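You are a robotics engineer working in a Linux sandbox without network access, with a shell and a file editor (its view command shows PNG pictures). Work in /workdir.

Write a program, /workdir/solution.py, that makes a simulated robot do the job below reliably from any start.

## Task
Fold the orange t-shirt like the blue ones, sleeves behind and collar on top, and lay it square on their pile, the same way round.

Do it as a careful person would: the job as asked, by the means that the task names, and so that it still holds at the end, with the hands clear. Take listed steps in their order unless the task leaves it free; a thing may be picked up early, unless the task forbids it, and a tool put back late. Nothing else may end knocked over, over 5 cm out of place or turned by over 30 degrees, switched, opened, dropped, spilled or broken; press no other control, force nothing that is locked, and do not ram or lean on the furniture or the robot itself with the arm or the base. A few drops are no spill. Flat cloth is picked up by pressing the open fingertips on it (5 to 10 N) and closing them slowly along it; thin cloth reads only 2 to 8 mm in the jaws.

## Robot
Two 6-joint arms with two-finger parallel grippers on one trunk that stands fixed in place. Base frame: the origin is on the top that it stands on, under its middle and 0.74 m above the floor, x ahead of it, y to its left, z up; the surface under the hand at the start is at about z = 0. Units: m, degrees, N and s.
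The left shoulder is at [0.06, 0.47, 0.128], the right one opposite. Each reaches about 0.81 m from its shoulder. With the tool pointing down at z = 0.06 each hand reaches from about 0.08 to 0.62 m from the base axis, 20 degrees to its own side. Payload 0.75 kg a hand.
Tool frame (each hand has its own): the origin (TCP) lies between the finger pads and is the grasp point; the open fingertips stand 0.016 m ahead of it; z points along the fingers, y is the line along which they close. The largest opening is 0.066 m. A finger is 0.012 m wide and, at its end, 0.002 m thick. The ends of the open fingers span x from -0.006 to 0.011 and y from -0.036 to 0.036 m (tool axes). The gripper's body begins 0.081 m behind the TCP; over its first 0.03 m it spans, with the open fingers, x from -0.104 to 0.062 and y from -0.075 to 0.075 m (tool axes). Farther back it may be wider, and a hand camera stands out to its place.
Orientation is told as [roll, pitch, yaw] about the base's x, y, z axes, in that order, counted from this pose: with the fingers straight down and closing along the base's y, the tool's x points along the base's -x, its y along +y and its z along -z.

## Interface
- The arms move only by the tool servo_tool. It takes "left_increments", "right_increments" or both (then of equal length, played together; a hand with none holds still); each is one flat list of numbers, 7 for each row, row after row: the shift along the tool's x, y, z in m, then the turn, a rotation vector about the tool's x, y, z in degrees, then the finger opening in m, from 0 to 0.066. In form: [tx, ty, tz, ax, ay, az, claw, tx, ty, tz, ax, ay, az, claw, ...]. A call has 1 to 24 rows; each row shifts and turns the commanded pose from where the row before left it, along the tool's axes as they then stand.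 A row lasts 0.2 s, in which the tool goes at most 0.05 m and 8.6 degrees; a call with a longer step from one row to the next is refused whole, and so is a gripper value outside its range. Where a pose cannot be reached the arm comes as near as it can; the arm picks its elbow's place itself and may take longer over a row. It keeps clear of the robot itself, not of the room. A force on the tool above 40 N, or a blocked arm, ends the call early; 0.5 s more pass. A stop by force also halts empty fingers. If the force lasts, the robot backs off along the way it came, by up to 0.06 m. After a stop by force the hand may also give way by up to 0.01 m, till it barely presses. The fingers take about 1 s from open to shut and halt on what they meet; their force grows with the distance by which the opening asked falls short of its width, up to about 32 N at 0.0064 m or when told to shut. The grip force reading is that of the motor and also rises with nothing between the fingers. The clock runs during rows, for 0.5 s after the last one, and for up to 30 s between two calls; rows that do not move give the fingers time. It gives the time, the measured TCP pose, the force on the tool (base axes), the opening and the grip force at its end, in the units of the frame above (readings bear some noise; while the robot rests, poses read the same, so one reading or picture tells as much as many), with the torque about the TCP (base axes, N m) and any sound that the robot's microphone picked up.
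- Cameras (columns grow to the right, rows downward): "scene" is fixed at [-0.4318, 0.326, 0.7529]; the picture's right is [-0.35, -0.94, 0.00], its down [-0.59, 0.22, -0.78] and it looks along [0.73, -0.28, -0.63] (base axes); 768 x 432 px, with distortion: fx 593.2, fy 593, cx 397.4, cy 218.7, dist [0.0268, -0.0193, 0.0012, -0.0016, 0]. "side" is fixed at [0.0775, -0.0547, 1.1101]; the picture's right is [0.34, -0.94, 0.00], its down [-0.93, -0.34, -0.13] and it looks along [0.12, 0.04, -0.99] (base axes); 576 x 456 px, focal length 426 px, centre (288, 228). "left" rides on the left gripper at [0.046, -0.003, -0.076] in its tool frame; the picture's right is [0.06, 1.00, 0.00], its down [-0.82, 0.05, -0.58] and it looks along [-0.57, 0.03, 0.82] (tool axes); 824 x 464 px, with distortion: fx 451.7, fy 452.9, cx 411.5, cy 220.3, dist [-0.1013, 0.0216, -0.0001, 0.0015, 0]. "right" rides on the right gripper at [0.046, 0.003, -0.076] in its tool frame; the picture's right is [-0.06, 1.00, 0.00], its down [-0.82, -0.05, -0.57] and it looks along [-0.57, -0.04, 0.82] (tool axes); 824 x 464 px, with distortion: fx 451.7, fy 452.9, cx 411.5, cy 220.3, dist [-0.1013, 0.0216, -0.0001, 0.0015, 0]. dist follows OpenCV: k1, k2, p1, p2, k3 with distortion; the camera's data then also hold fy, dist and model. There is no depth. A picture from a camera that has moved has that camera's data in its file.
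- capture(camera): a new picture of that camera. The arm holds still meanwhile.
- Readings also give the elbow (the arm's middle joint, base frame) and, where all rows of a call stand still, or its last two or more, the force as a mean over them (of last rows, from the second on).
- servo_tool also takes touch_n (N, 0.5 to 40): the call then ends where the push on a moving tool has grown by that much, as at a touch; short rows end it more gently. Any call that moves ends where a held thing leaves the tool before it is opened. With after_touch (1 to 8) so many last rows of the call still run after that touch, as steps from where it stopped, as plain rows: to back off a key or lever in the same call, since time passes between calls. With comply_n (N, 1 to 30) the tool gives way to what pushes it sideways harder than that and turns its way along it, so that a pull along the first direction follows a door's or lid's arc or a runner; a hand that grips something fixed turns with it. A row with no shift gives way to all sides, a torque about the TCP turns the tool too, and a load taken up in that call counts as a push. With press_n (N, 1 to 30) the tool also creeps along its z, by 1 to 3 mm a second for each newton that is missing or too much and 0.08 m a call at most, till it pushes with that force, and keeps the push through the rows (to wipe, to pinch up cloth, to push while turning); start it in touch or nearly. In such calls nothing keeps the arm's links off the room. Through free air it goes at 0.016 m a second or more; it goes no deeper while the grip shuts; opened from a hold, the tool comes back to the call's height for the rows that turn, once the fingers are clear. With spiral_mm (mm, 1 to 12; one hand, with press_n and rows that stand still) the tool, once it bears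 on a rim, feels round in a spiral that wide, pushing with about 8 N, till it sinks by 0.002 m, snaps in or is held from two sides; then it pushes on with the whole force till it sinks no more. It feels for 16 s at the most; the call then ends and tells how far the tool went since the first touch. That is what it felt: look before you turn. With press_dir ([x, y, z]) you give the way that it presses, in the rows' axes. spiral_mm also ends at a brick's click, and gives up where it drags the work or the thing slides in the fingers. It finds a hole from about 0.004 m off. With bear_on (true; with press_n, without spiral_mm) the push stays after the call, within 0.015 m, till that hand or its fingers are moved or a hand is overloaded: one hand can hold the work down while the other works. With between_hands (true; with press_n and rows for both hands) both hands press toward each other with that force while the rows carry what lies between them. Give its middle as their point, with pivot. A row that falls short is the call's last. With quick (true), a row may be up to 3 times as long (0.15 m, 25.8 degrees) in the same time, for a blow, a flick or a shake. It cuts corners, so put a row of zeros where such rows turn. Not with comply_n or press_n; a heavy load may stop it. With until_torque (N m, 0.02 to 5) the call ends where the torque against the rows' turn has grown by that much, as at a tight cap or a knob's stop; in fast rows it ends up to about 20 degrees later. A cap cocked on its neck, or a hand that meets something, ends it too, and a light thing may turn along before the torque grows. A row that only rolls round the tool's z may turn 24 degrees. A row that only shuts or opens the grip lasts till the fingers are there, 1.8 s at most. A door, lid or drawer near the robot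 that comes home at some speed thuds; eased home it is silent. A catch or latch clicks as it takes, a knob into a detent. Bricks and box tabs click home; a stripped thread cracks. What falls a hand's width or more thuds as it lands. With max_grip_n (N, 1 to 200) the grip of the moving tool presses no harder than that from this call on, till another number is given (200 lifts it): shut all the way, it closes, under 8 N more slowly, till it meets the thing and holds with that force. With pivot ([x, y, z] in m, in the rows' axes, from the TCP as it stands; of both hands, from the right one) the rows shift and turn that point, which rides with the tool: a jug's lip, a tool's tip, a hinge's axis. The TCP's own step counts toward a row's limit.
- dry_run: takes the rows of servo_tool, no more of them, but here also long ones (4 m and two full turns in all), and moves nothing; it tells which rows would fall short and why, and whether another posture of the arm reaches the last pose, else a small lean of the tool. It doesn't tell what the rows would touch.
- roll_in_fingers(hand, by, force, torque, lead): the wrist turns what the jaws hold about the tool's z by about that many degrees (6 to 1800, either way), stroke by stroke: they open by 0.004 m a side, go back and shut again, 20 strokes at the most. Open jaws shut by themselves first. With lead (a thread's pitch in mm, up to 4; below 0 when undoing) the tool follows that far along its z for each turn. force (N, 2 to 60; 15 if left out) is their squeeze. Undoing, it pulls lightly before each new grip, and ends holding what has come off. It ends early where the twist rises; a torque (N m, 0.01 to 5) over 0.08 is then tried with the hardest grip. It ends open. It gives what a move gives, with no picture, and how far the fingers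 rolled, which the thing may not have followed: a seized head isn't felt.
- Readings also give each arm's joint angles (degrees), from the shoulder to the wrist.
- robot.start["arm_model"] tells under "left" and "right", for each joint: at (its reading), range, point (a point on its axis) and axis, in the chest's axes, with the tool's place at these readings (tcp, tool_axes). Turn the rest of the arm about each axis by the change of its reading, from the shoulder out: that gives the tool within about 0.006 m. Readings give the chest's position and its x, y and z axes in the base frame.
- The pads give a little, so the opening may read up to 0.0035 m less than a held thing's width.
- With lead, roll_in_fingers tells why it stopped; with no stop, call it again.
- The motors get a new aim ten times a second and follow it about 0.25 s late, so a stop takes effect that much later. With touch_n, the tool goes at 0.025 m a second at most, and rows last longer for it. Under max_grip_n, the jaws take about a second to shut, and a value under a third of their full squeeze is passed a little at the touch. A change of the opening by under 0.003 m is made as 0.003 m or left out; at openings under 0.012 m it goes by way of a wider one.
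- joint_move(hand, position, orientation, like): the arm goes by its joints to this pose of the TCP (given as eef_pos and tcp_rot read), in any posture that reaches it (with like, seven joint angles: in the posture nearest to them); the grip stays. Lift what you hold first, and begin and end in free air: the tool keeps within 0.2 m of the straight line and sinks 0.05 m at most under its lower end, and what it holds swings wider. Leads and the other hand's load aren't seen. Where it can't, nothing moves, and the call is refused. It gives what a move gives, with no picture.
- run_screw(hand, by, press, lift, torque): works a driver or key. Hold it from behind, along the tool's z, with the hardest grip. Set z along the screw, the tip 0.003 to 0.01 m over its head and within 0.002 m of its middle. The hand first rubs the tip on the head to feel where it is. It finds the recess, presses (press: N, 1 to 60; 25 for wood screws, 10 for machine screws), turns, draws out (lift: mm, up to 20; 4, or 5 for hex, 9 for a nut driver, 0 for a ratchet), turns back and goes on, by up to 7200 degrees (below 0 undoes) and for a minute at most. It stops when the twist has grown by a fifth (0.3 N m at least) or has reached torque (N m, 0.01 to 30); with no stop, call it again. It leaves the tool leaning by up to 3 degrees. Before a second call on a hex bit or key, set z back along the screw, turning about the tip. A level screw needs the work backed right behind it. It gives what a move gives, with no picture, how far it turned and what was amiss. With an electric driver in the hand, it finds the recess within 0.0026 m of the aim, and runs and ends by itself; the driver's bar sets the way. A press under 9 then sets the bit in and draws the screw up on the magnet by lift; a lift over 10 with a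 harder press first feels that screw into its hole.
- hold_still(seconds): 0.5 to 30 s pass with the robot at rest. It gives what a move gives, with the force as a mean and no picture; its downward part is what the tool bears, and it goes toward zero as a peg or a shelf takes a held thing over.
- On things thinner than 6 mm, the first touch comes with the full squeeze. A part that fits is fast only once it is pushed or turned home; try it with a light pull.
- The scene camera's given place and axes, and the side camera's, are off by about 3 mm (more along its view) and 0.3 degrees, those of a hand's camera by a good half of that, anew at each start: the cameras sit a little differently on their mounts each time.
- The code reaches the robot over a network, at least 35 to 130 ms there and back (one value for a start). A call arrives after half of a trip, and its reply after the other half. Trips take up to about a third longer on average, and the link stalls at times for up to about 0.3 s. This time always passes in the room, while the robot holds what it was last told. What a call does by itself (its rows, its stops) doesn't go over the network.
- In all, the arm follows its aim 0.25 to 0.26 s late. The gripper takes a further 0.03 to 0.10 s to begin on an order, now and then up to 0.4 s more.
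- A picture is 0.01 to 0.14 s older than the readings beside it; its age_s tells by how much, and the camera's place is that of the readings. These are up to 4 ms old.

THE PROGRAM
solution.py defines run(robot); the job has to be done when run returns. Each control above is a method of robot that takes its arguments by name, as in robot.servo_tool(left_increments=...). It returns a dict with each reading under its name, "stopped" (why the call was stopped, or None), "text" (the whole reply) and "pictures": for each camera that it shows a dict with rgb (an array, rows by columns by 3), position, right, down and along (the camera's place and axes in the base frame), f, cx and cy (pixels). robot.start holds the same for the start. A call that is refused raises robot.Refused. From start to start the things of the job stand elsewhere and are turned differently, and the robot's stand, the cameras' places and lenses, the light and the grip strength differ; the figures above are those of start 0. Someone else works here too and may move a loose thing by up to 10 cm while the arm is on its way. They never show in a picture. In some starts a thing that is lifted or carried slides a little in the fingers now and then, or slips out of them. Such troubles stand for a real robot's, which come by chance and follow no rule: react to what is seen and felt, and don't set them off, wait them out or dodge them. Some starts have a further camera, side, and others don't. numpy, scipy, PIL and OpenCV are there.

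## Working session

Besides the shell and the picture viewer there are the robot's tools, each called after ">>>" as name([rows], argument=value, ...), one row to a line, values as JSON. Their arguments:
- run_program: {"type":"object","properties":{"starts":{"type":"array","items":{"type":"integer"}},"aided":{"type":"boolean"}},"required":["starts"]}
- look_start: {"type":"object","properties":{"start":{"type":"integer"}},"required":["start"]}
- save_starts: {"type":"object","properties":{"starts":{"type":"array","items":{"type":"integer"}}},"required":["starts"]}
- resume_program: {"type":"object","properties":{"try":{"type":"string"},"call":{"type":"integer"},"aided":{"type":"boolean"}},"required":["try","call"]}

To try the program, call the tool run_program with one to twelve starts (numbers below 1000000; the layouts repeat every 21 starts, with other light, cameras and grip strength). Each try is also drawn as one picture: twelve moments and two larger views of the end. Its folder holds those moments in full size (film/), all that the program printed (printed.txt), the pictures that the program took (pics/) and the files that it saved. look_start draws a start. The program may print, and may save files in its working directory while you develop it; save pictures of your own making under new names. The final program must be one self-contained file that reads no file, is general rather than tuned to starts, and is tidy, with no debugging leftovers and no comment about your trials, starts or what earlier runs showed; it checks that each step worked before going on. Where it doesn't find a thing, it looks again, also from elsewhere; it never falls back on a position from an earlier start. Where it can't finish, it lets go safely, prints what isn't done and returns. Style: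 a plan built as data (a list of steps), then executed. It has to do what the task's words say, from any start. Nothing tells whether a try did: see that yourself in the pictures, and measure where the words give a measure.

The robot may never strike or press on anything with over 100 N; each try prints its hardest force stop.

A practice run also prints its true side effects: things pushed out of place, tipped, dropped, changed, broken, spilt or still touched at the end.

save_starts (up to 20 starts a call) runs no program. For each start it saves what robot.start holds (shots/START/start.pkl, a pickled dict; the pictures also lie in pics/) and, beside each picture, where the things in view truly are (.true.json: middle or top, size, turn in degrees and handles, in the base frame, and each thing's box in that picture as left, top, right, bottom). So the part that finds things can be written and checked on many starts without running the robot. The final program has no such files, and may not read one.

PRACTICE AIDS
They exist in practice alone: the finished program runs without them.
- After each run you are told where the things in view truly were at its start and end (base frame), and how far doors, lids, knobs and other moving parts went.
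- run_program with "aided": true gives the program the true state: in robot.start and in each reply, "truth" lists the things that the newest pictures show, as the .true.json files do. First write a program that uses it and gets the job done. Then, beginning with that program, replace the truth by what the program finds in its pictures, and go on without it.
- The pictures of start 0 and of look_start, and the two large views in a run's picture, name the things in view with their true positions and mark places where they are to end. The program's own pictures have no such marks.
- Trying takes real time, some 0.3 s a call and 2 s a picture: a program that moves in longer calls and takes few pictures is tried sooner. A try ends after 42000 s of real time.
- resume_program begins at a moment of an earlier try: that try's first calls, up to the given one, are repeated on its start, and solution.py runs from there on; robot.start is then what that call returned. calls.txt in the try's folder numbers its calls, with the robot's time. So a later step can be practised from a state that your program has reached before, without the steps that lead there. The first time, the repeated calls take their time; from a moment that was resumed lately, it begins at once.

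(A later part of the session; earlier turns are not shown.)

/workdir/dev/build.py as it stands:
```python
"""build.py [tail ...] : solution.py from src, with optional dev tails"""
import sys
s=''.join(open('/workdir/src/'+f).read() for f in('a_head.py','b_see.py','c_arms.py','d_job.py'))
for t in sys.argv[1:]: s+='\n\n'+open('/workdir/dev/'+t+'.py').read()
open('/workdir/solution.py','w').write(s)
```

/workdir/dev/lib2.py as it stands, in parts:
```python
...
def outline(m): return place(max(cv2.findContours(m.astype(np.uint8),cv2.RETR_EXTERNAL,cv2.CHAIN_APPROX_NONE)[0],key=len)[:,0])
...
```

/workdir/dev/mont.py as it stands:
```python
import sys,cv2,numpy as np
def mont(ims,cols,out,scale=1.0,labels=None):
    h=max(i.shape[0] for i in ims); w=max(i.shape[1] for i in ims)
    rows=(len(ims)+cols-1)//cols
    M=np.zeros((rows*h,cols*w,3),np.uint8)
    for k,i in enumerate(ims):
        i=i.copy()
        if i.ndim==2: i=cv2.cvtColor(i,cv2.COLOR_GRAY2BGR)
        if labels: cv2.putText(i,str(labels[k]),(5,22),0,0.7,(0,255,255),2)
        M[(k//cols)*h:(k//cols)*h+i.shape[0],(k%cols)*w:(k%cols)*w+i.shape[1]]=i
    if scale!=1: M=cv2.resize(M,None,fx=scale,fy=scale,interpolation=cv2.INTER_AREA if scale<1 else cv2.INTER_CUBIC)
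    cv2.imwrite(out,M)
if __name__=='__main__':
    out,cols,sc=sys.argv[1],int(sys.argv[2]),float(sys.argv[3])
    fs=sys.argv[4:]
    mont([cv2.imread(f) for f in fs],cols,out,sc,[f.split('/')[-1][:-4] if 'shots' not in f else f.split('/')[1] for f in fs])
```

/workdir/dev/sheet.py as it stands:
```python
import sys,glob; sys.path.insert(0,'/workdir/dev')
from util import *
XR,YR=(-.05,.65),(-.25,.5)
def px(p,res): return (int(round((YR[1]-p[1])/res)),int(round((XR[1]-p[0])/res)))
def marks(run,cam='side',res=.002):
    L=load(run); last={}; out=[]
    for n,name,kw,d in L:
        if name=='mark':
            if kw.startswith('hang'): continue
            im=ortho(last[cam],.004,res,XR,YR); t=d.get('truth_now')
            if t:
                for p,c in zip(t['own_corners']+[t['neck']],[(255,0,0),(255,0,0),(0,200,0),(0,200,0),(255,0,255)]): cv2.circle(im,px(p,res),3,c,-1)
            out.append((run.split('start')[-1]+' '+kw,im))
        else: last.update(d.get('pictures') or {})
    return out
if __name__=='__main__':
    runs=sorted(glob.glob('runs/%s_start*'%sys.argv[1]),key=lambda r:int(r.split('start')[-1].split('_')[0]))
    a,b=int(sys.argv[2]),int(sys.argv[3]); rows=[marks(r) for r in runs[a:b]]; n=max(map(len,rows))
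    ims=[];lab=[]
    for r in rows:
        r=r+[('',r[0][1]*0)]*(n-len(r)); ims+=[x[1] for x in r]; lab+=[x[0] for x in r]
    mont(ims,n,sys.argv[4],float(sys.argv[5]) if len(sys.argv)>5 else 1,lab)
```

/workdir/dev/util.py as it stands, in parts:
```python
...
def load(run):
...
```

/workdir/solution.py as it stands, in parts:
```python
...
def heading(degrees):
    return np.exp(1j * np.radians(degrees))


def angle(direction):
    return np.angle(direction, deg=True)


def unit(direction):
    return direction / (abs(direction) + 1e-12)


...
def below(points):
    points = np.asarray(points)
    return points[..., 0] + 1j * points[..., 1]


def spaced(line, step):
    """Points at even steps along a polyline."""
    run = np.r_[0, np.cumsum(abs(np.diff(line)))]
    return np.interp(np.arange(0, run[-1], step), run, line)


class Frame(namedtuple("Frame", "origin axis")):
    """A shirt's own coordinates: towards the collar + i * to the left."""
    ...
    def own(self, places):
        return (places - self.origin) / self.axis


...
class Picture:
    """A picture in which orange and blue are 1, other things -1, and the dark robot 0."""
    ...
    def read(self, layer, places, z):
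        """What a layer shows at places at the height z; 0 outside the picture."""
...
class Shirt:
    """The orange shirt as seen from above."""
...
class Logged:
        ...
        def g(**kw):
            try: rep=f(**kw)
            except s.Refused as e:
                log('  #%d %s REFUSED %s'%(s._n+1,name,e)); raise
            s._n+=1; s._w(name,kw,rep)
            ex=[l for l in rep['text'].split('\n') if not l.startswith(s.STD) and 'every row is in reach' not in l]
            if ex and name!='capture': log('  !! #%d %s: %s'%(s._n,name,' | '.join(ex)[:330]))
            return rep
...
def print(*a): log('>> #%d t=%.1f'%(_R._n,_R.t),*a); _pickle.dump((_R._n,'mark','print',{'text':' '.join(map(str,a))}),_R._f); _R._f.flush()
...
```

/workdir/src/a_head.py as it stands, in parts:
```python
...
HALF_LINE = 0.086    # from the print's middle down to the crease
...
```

View /workdir/view/a.png

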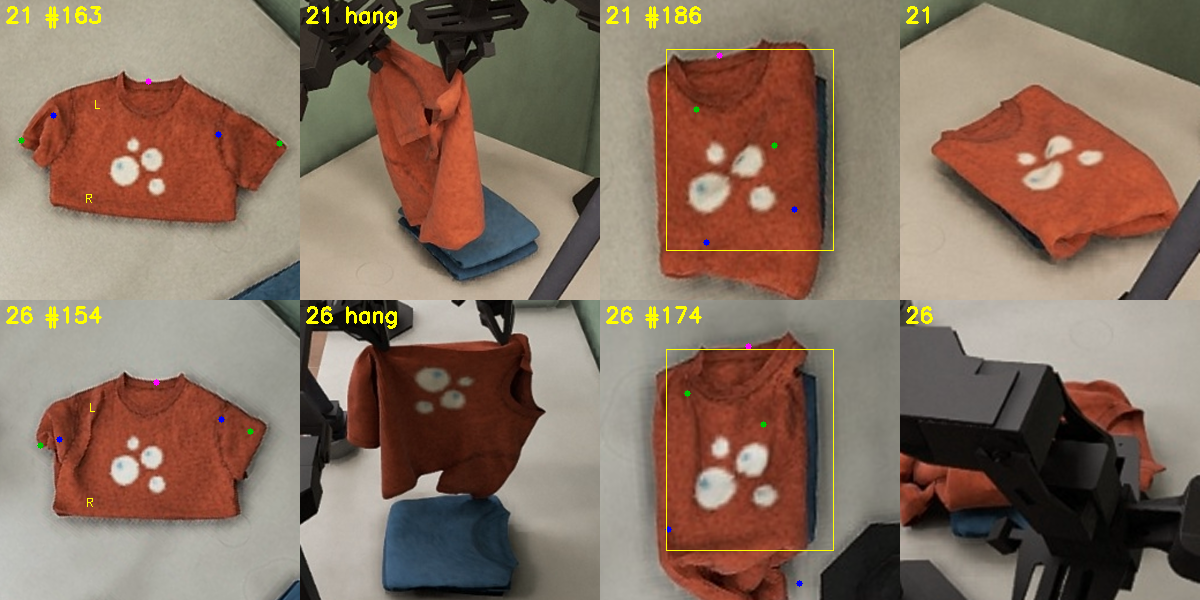

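```bash
cd /workdir; python3 dev/build.py; cat > dev/t10.py <<'E'
import sys,glob; sys.path.insert(0,'/workdir/dev'); sys.path.insert(0,'/workdir')
from util import *
import solution as S
from types import SimpleNamespace as NS
for run in sys.argv[1:]:
    last={}
    for n,name,kw,d in load('/workdir/runs/'+run):
        if name!='mark': last.update(d.get('pictures') or {}); continue
        if kw=='grips':
            try: print('    grips',{h:np.round(F.own(g[0]),3) for h,g in d['grips'].items()})
            except Exception: pass
        if kw in('print','grips') or kw.startswith(('hang','close')) or not d.get('truth_now') or 'side' not in last: continue
        p=S.Picture(last['side']); sh=S.Shirt(d['seen']/100. if 'seen' in d else p.read(p.orange,S.GRID,.005)); job=NS(shirt=sh,left_at={'crease':0}); t=d['truth_now']; F=None
        for f in (S.spread_frame,S.halved_frame):
            r=f(job)
            if r:
                F=r[0]; print(run,n,kw,f.__name__,np.round(F.origin,3),round(S.angle(F.axis)),round(r[1],3),'print',np.round(F.own(sh.print),3),'corners',np.round(F.own(S.below(t['own_corners'])),3),'z',[c[2] for c in t['own_corners']],'neck',np.round(F.own(S.below(t['neck'])),3))
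E
python3 dev/t10.py 029_start7 037_start21 037_start26 015_start7 017_start7;  sed -n '/#142 t=.* look/,/#163 t=.* look/p' runs/037_start21/log.txt | cut -c1-170; cat dev/e29.py; cat runs/029_start7/log.txt | cut -c1-200 | head -30
```

```text
029_start7 2 begin spread_frame (0.437+0.118j) -3 0.145 print (-0+0.009j) corners [-0.259+0.142j -0.231-0.141j  0.075-0.243j  0.04 +0.246j] z [0.007, 0.008, 0.009, 0.005] neck (0.125+0.004j)
029_start7 20 half halved_frame (0.238+0.073j) 46 0.229 print (0.08+0.008j) corners [0.176+0.135j 0.165-0.16j  0.154-0.246j 0.095+0.156j] z [0.002, 0.002, 0.004, 0.001] neck (0.225+0.004j)
037_start21 103 look spread_frame (0.389+0.165j) -11 0.144 print (-0.001+0.003j) corners [-0.253+0.144j -0.234-0.144j  0.014-0.177j  0.06 +0.109j] z [0.002, 0.002, 0.005, 0.033] neck (0.146-0.02j)
    grips {'left': np.complex128(-0.086+0.126j), 'right': np.complex128(-0.086-0.126j)}
037_start21 142 look spread_frame (0.39+0.174j) -2 0.155 print (-0+0.012j) corners [-0.272+0.146j -0.264-0.156j  0.024-0.209j  0.048+0.238j] z [0.002, 0.012, 0.017, 0.014] neck (0.147+0.005j)
    grips {'left': np.complex128(-0.086+0.137j), 'right': np.complex128(-0.086-0.137j)}
037_start21 163 look halved_frame (0.223+0.093j) 40 0.245 print (0.086+0.014j) corners [0.163+0.169j 0.156-0.12j  0.151-0.227j 0.115+0.22j ] z [0.008, 0.002, 0.01, 0.003] neck (0.237+0.011j)
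    grips {'left': np.complex128(0.189+0.095j), 'right': np.complex128(0.025+0.095j)}
037_start26 95 look spread_frame (0.389+0.202j) 2 0.154 print 0.012j corners [-0.245+0.124j -0.255-0.143j  0.023-0.229j  0.038+0.195j] z [0.01, 0.016, 0.009, 0.001] neck (0.061-0.028j)
    grips {'left': np.complex128(-0.086+0.136j), 'right': np.complex128(-0.086-0.136j)}
037_start26 133 look spread_frame (0.384+0.175j) -1 0.155 print (-0+0.012j) corners [-0.262+0.13j  -0.25 -0.144j  0.032-0.183j  0.037+0.206j] z [0.002, 0.003, 0.001, 0.007] neck (0.148-0.02j)
    grips {'left': np.complex128(-0.086+0.137j), 'right': np.complex128(-0.086-0.137j)}
037_start26 154 look halved_frame (0.212+0.096j) 43 0.246 print (0.09+0.013j) corners [0.132+0.151j 0.176-0.13j  0.157-0.18j  0.122+0.183j] z [0.004, 0.002, 0.001, 0.002] neck (0.237-0.014j)
    grips {'left': np.complex128(0.19+0.095j), 'right': np.complex128(0.025+0.095j)}
015_start7 2 begin spread_frame (0.437+0.118j) -3 0.145 print (-0+0.009j) corners [-0.259+0.142j -0.231-0.141j  0.075-0.243j  0.04 +0.246j] z [0.007, 0.008, 0.009, 0.005] neck (0.125+0.004j)
017_start7 2 begin spread_frame (0.437+0.118j) -3 0.145 print (-0+0.009j) corners [-0.259+0.142j -0.231-0.141j  0.075-0.243j  0.04 +0.246j] z [0.007, 0.008, 0.009, 0.005] neck (0.125+0.004j)
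017_start7 20 half halved_frame (0.226+0.092j) 44 0.211 print (0.062+0.011j) corners [0.198+0.142j 0.174-0.169j 0.144-0.237j 0.077+0.22j ] z [0.006, 0.012, 0.005, 0.002] neck (0.208+0.008j)
#142 t=198.8 real=2150 look top 0.028 open 0.93
    pile (0.254-0.221j) -15.6 True err (-4-4j) 1.4
>> #142 t=198.8 fold the hem behind
    shift -6j agree 0.93
    shift (-2-2j) agree 1.00
#152 t=207.6 real=2172 grips top 0.029 open 0.93
    press #152 t=207.6 left [0.311 0.304 0.002] [  0.   0. -60.] err [2. 1. 7.] F [-2.8, 3.2, 14.8] op 0.0323 0.1
    press #152 t=207.6 right [0.3   0.039 0.004] [-0.  0. 23.] err [-3.  1. 13.] F [3.0, 7.3, 11.9] op 0.0334 0.0
    hold #155 t=217.9 left [0.303 0.37  0.247] [ -1.  -0. -26.] err [-2. -2. -3.] F [-5.6, 1.5, -6.9] op 0.0036 6.4
    hold #155 t=217.9 right [0.502 0.173 0.252] [80.  0. 79.] err [-10.   8.   2.] F [-0.7, 3.6, 4.5] op 0.0022 22.7
#156 t=217.9 real=2298 hang top 0.262 open 0.13
    hold #157 t=221.4 left [0.132 0.199 0.016] [-14.  21.  30.] err [ 4.  4. -1.] F [1.1, 8.6, 0.3] op 0.0035 5.7
    hold #157 t=221.4 right [ 0.332 -0.013  0.012] [37. -9. 78.] err [-3. -1. -5.] F [5.0, 10.4, -4.5] op 0.0022 23.2
#158 t=221.4 real=2331 hang top 0.031 open 0.56
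#163 t=226.4 real=2350 look top 0.028 open 0.57
def camera_over(h,p,z,yaw=0):
    """pose whose hand camera looks straight down on p"""
    t=35; R=Rot.from_euler('ZY',[yaw+180,-t],degrees=True).as_matrix()@R0
    q=np.r_[p,z]-R@[.046,0,-.076]; return np.r_[q,angles(h,q,R),.066]
def close(b,P,tag):
    p=P(-.0,0); h='right'; az=azim(h,p); q=np.r_[p-.0*np.array([np.cos(az),np.sin(az)]),.26]
    b.move({h:[V(np.r_[q[:2]+.09*np.array([np.cos(az),np.sin(az)]),q[2]],0,0,.066)]}); b.cap(h); b.r.mark('close '+tag); park(b,[h])
def half(robot,b,m):
    F,q=hem_frame(m,(1,0)); low=.172; e=span(q,a=low); G=Frame((.228,.088),45)
    pinch(b,{'left':(F(low,e[1]-.018),F.v,.034,0),'right':(F(low,e[0]+.018),F.v,.034,0)})
    H=Hold(b,F,.02)
    H.go([H.at(H.F,.12),H.at(shift(G,.255),.26)],wait=1)
    H.go([H.at(shift(G,.25),.215),H.at(shift(G,.06),.06,G.v,(-15,-20)),H.at(shift(G,.005),.016,G.v,(-25,-40))],speed=.035)
    letgo(b,SH,.02); park(b); return look(b,'half')
def side(robot,b,m,path,W=.095):
    F,q=hem_frame(m,45); L=np.mean([span(q,b=x)[1] for x in(-.055,.055)]); a0,a1=.022,L-.052; log('L',L)
    pinch(b,{'left':(F(a1,W),F.u,.04,-12),'right':(F(a0,W),F.u,.04,22)})
    H=Hold(b,F,.018); P=Frame(robot.pile['centre'],robot.pile['yaw']+90); T=shift(P,(a0+a1)/2-L/2); top=.042; edge=W+.15-.018
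    def at(far,near,z,roll=(0,0),a=0): return H.at(Frame(T(a,(far+near)/2),T.ang+np.degrees(np.arcsin((far-near)/(a1-a0)))),top+z,T.u,roll)
    H.go([H.at(shift(H.F,0,-.06),.2),at(.14,.14,edge+.09)],wait=1); H.trim()
    for k,ways in enumerate(path(at,edge)): H.go(ways,speed=.025); snap(b,'z%d'%k)
    letgo(b,SH,.025); park(b); look(b,'done'); close(b,P,'done'); return P
def pat(b,P):
    h='right'; p=P(-.085,-.06); g=np.r_[p,.15,b.attitude(h,p,P.u),0]
    b.move({h:[g]}); b.move({h:[np.r_[p,.066,g[3:]]]},speed=.02,wait=1); b.show('pat',[h]); b.move({h:[g]}); park(b,[h]); look(b,'done pat'); close(b,P,'pat')
PATHS=[lambda at,e:[[at(.06,.06,e+.03),at(-.03,-.03,e-.005),at(-.065,-.075,e-.04)],[at(-.065,-.075,e-.08),at(-.03,-.03,e-.12)],[at(.06,.06,.06,(-35,-5)),at(.092,.092,.022,(-45,-10))]],
       lambda at,e:[[at(.06,.06,e+.03),at(-.02,-.04,e-.005,a=-.015),at(-.06,-.12,e-.06,a=-.015)],[at(-.055,-.1,e-.09,a=-.015),at(-.02,-.02,e-.11,a=-.01)],[at(.06,.06,.07,(-35,-5)),at(.092,.092,.022,(-45,-10))]],
       lambda at,e:[[at(.06,.06,e+.03),at(-.02,-.02,e-.005),at(-.045,-.06,e-.05)],[at(-.045,-.06,e-.13),at(-.01,-.01,.06,(-15,0))],[at(.05,.05,.035,(-35,-5)),at(.092,.092,.022,(-45,-10))]]]
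def run(robot):
    robot=Logged(robot); robot.pile={'centre':[.232,-.139,.03],'yaw':-62.}; b=Bot(robot); b.cmd={h:PARK[h].copy() for h in SH}
    m=look(b,'begin')
    if robot.start['time']<150: m=half(robot,b,m)
    P=side(robot,b,m,PATHS[(RUN+1)%3]); pat(b,P)
#2 t=138.3 real=1 begin hem [[0.185, 0.273, 0.007], [0.199, -0.011, 0.008]] slv [[0.499, -0.128, 0.009], [0.489, 0.362, 0.005]] neck [0.562, 0.116, 0.002] open 0.82
frame [0.191 0.129] -0.0806702210148518 width [[-0.143 -0.143 -0.153 -0.159 -0.161 -0.163]
 [ 0.143  0.143  0.145  0.147  0.147  0.201]] len [0.361 0.375 0.363 0.367 0.349]
    offset [ 0. -2.] agree 0.97
    offset [1. 7.] agree 0.96
    aim {'left': array([-2.441, -2.979]), 'right': array([-2.407,  8.091])}
    aim {'left': array([-2.377, -1.851]), 'right': array([-0.238,  5.858])}
    aim {'left': array([0.496, 0.052]), 'right': array([-0.353,  0.257])}
    landed {'left': array([-1.442,  2.066]), 'right': array([-3.743, -6.454])} 1
    shut t=152.8 left [0.364 0.25  0.018] [  1.   0. -55.] err mm [ 5.6 -1.   9.7] F [-2.9, 2.1, 11.9] op 0.004 6.8
    shut t=152.8 right [0.369 0.005 0.02 ] [ 1. -1. 34.] err mm [8.4 1.  9.1] F [5.1, 8.0, 11.1] op 0.0034 32.6
    lifted t=153.5 left [0.357 0.256 0.03 ] [ -1.   1. -55.] err mm [-1.9  5.  -7.7] F [-1.0, 0.1, -5.9] op 0.0034 4.8
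    lifted t=153.5 right [ 0.364 -0.002  0.026] [-2. -1. 34.] err mm [  3.3  -6.6 -13.8] F [-3.4, -7.5, -3.2] op 0.0034 33.2
#20 t=169.2 real=148 half hem [[0.264, 0.293, 0.002], [0.468, 0.079, 0.002]] slv [[0.521, 0.011, 0.004], [0.193, 0.25, 0.001]] neck [0.392, 0.237, 0.002] open 0.54
frame [0.241 0.071] 45.86355036377799 width [[-0.161 -0.197 -0.223 -0.237 -0.162 -0.05 ]
 [ 0.159  0.177  0.193  0.187  0.131  0.064]] len [0.212 0.227 0.222 0.224 0.213]
L 0.2252573724556668
    offset [ 1. -1.] agree 0.99
    offset [5. 3.] agree 0.95
    aim {'left': array([-1.211, -2.397]), 'right': array([1.772, 5.   ])}
    aim {'left': array([-1.159, -0.653]), 'right': array([1.84 , 1.965])}
    aim {'left': array([-0.852, -0.459]), 'right': array([1.042, 1.025])}
    landed {'left': array([-3.54 ,  3.159]), 'right': array([-1.025, -7.211])} 0
    shut t=183.4 left [0.302 0.262 0.019] [  1. -11.  87.] err mm [ 6.6 -1.4 10.7] F [-1.9, 1.4, 17.4] op 0.0074 13.4
    shut t=183.4 right [0.189 0.162 0.029] [ 20. -12. -30.] err mm [-0.5  4.  10.8] F [-3.2, -8.4, 10.3] op 0.0028 4.8
    lifted t=184.2 left [0.293 0.268 0.034] [ -2. -12.  87.] err mm [-2.   5.4 -5.8] F [0.1, 1.3, -6.8] op 0.0068 12.2
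    lifted t=184.2 right [0.189 0.153 0.036] [ 17. -13. -30.] err mm [ -0.1  -4.9 -12.9] F [-3.6, -19.1, -1.0] op 0.0025 4.6
    trim {'left': array([0.004, 0.002, 0.007]), 'right': array([-0.   , -0.006,  0.014])}
    z0 t=190.1 left [ 0.306 -0.163  0.24 ] [ 48. -11. 100.] err mm [-11.   -4.3  -5.8] F [0.0, -4.1, 3.9] op 0.0065 10.9
    z0 t=190.1 right [ 0.173 -0.272  0.259] [ 20. -11. -26.] err mm [0.  1.8 0.5] F [0.8, 6.9, 4.7] op 0.0025 4.1
```

```bash
cd /workdir
ls runs | grep 007; python3 - <<'E'
import sys,glob; sys.path.insert(0,'dev')
from util import *
import sheet
ims=[];lab=[]
for r in sorted(glob.glob('runs/007_*')):
    for l,im in sheet.marks(r,res=.003):
        if 'two' in l: ims.append(im); lab.append(l)
mont(ims,8,'view/a.png',.9,lab); print(len(ims))
E
```

```text
007_start0
007_start1
007_start10
007_start12
007_start15
007_start17
007_start2
007_start5
007_start6
007_start7
007_start8
007_start9
36
```

View /workdir/view/a.png

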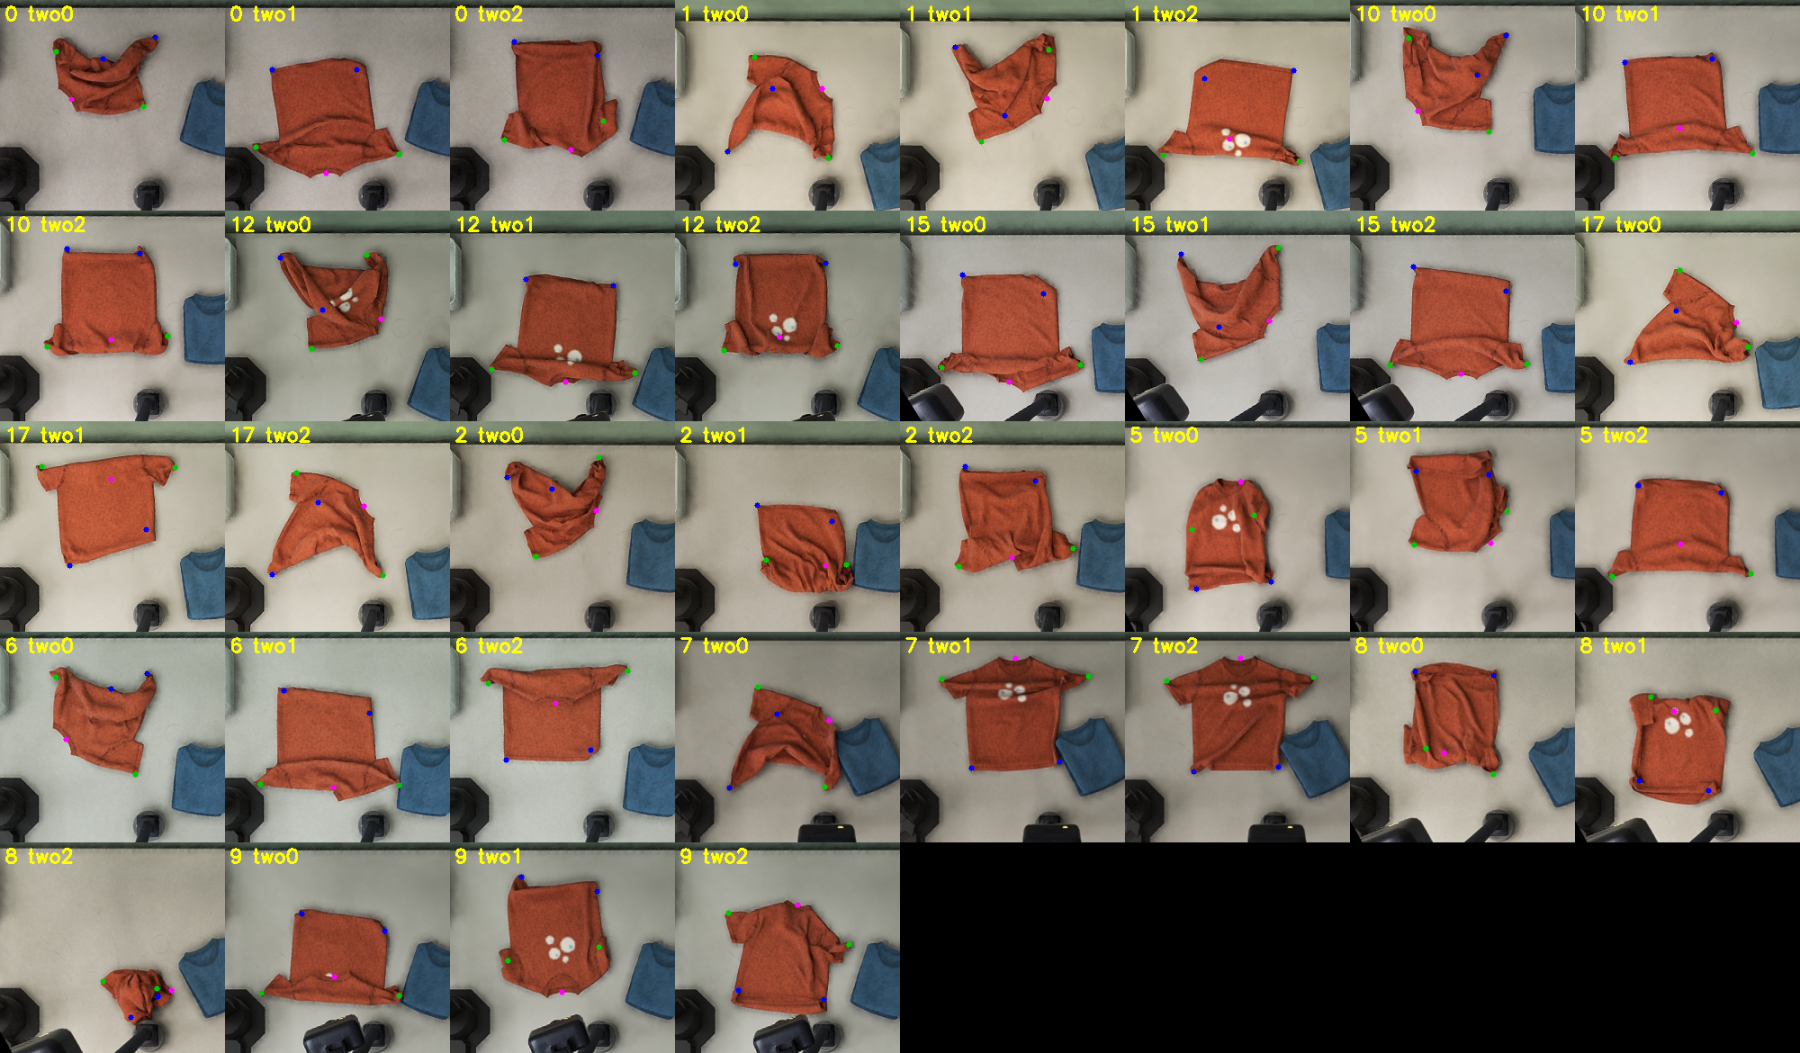

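```bash
cd /workdir
cat > dev/looks.py <<'E'
import sys,glob,os; sys.path.insert(0,'/workdir/dev'); sys.path.insert(0,'/workdir')
from util import *
def looks(pattern):
    """[(label, seen, truth, previous step, left_at, pile, next step)] cached"""
    out=[]
    for run in sorted(glob.glob('/workdir/runs/'+pattern)):
        c=run+'/looks.pkl'
        if not os.path.exists(c):
            L=[]; prev=''
            for n,name,kw,d in load(run):
                if name!='mark': continue
                if kw=='print':
                    if not d['text'].startswith(' '): prev=d['text']; L[-1]['next']=prev
                    else: prev='!'+prev
                if kw=='look': L.append(dict(label='%s#%d'%(run.split('start')[-1],n),seen=d['seen'],truth=d['truth_now'],prev=prev,left_at=d['left_at'],pile=d['pile'],next=''))
            pickle.dump(L,open(c,'wb'))
        out+=pickle.load(open(c,'rb'))
    return out
def draw(S,sh,l,marks=(),size=200,text=''):
    im=np.full(S.CELLS+(3,),200,np.uint8); im[abs(sh.seen)<.5]=120; im[sh.seen>.5]=(60,110,220)
    px=lambda p:(int(round((p-S.CORNER).imag/S.CELL)),int(round((p-S.CORNER).real/S.CELL)))
    t=l['truth']
    if t:
        for p,c in zip(t['own_corners']+[t['neck']],[(255,0,0),(255,0,0),(0,200,0),(0,200,0),(255,0,255)]): cv2.circle(im,px(p[0]+1j*p[1]),4,c,-1)
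    for m,c in marks:
        m=np.atleast_1d(m)
        if len(m)==1: cv2.circle(im,px(m[0]),7,c,2)
        else: cv2.polylines(im,[np.array([px(p) for p in m])],False,c,2)
    im=cv2.resize(im[45:365,170:490][::-1,::-1],(size,size),interpolation=cv2.INTER_AREA)
    cv2.putText(im,l['label'],(2,11),0,.4,(0,0,0),1); cv2.putText(im,text,(2,size-4),0,.4,(0,0,0),1); return im
E
cat > dev/t11.py <<'E'
from looks import *
import solution as S
def fit(sh,shape):
    shape=S.spaced(shape,S.OUTLINE_STEP); m=shape.mean(); shape=shape-m; n=len(sh.outline)
    st=sh.outline[(np.arange(n)[:,None]+np.arange(len(shape)))%n]; c=st.mean(1); st=st-c[:,None]; turn=S.unit(st@shape.conj())
    e=np.sqrt(np.mean(abs(st-turn[:,None]*shape)**2,1)); i=e.argmin(); return e[i],S.Frame(c[i]-turn[i]*m,turn[i])
T=np.array([-.010+.028j,.052j,-.05+.135j,-.125+.228j,-.2+.165j])
ims=[];rest=[]
for l in looks('037*'):
    sh=S.Shirt(l['seen']/100.); 
    r=sorted([(*fit(sh,T),1),(*fit(sh,T[::-1].conj()),-1)],key=lambda r:r[0]); e,F,s=r[0]; TT=T if s>0 else T.conj()
    err=abs(S.below(l['truth']['own_corners'][2:])-F(TT[3])).min()
    hem=sh.outline[np.argmax((F.own(sh.outline)*S.heading(-s*150)).real)]
    if l['prev'].startswith('open'): ims.append(draw(S,sh,l,[(F(TT),(0,0,0)),(hem,(255,0,0))],text='%.1f (%.1f) err %.0f d%.0f A%.0f'%(e*1000,r[1][0]*1000,err*1000,1000*abs(hem-F(TT[2])),len(sh.places)*.04)))
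    else: rest.append((round(e*1000,1),round(err*1000),l['label'],l['prev'][:6]))
mont(ims,8,'/workdir/view/a.png'); print(sorted(rest)[:50])
E
cd dev; python3 t11.py; cd ..; sed -n '/#186 t=.* look/,/#203 t=.* look/p' runs/037_start21/log.txt | cut -c1-200
```

```text
[(np.float64(2.8), 5, '29#141', '!lay i'), (np.float64(2.8), 12, '21#163', 'fold t'), (np.float64(2.9), 7, '32#143', '!lay i'), (np.float64(3.0), 9, '32#99', '!lay i'), (np.float64(3.1), 7, '32#147', '!lay i'), (np.float64(3.3), 6, '29#83', '!lay i'), (np.float64(3.4), 6, '29#79', '!lay i'), (np.float64(3.5), 7, '32#103', '!lay i'), (np.float64(3.7), 10, '21#142', 'spread'), (np.float64(4.5), 10, '21#122', 'fold t'), (np.float64(4.6), 174, '28#110', 'draw t'), (np.float64(4.7), 298, '26#133', 'spread'), (np.float64(4.8), 310, '21#103', 'spread'), (np.float64(4.9), 123, '21#186', 'lay it'), (np.float64(4.9), 148, '30#98', 'draw t'), (np.float64(5.0), 6, '31#69', '!draw '), (np.float64(5.1), 88, '24#222', 'draw t'), (np.float64(5.1), 308, '29#186', 'spread'), (np.float64(5.2), 11, '25#209', 'lay it'), (np.float64(5.2), 108, '26#188', '!draw '), (np.float64(5.2), 265, '22#160', 'spread'), (np.float64(5.3), 108, '26#174', 'lay it'), (np.float64(5.3), 130, '28#24', 'draw t'), (np.float64(5.3), 270, '27#238', 'spread'), (np.float64(5.3), 287, '26#95', 'spread'), (np.float64(5.4), 71, '26#223', 'draw t'), (np.float64(5.4), 141, '22#59', 'draw t'), (np.float64(5.4), 195, '25#36', '!lay i'), (np.float64(5.5), 114, '26#154', 'fold t'), (np.float64(5.5), 151, '26#34', 'draw t'), (np.float64(5.5), 194, '25#24', 'draw t'), (np.float64(5.5), 194, '25#30', '!lay i'), (np.float64(5.6), 65, '29#100', 'draw t'), (np.float64(5.7), 17, '26#114', 'fold t'), (np.float64(5.7), 184, '25#109', 'draw t'), (np.float64(5.9), 40, '24#20',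 'draw t'), (np.float64(5.9), 98, '27#176', 'draw t'), (np.float64(5.9), 125, '22#138', 'lay it'), (np.float64(5.9), 176, '23#139', 'draw t'), (np.float64(5.9), 229, '23#124', 'draw t'), (np.float64(6.0), 123, '32#75', 'draw t'), (np.float64(6.1), 200, '26#206', 'draw t'), (np.float64(6.2), 284, '28#125', 'draw t'), (np.float64(6.3), 11, '22#77', 'draw t'), (np.float64(6.4), 153, '28#142', 'draw t'), (np.float64(6.5), 153, '28#145', '!lay i'), (np.float64(6.5), 153, '28#148', '!lay i'), (np.float64(6.6), 23, '27#39', 'draw t'), (np.float64(6.6), 139, '31#168', 'draw t'), (np.float64(6.7), 96, '24#156', 'draw t')]
#186 t=261.2 real=2616 look top 0.074 open 0.33
    pile (0.254-0.221j) -15.5 True err (-3-5j) 1.5
>> #186 t=261.2 draw the shirt out
  !! #187 dry_run: left hand would fall short: row 14 (row 14: the arm would meet the robot's body; short by 0.032 m and 0.0 degrees; another posture of the arm reaches the last pose)
    shift (-8-30j) agree 0.90
#194 t=268.7 real=2680 grips top 0.086 open 0.29
    press #194 t=268.7 left [ 0.093 -0.26   0.016] [42.  2.  2.] err [ 5. -4. 18.] F [-0.5, 1.3, 8.8] op 0.0396 0.0
#203 t=285.1 real=2852 look top 0.051 open 0.31
```

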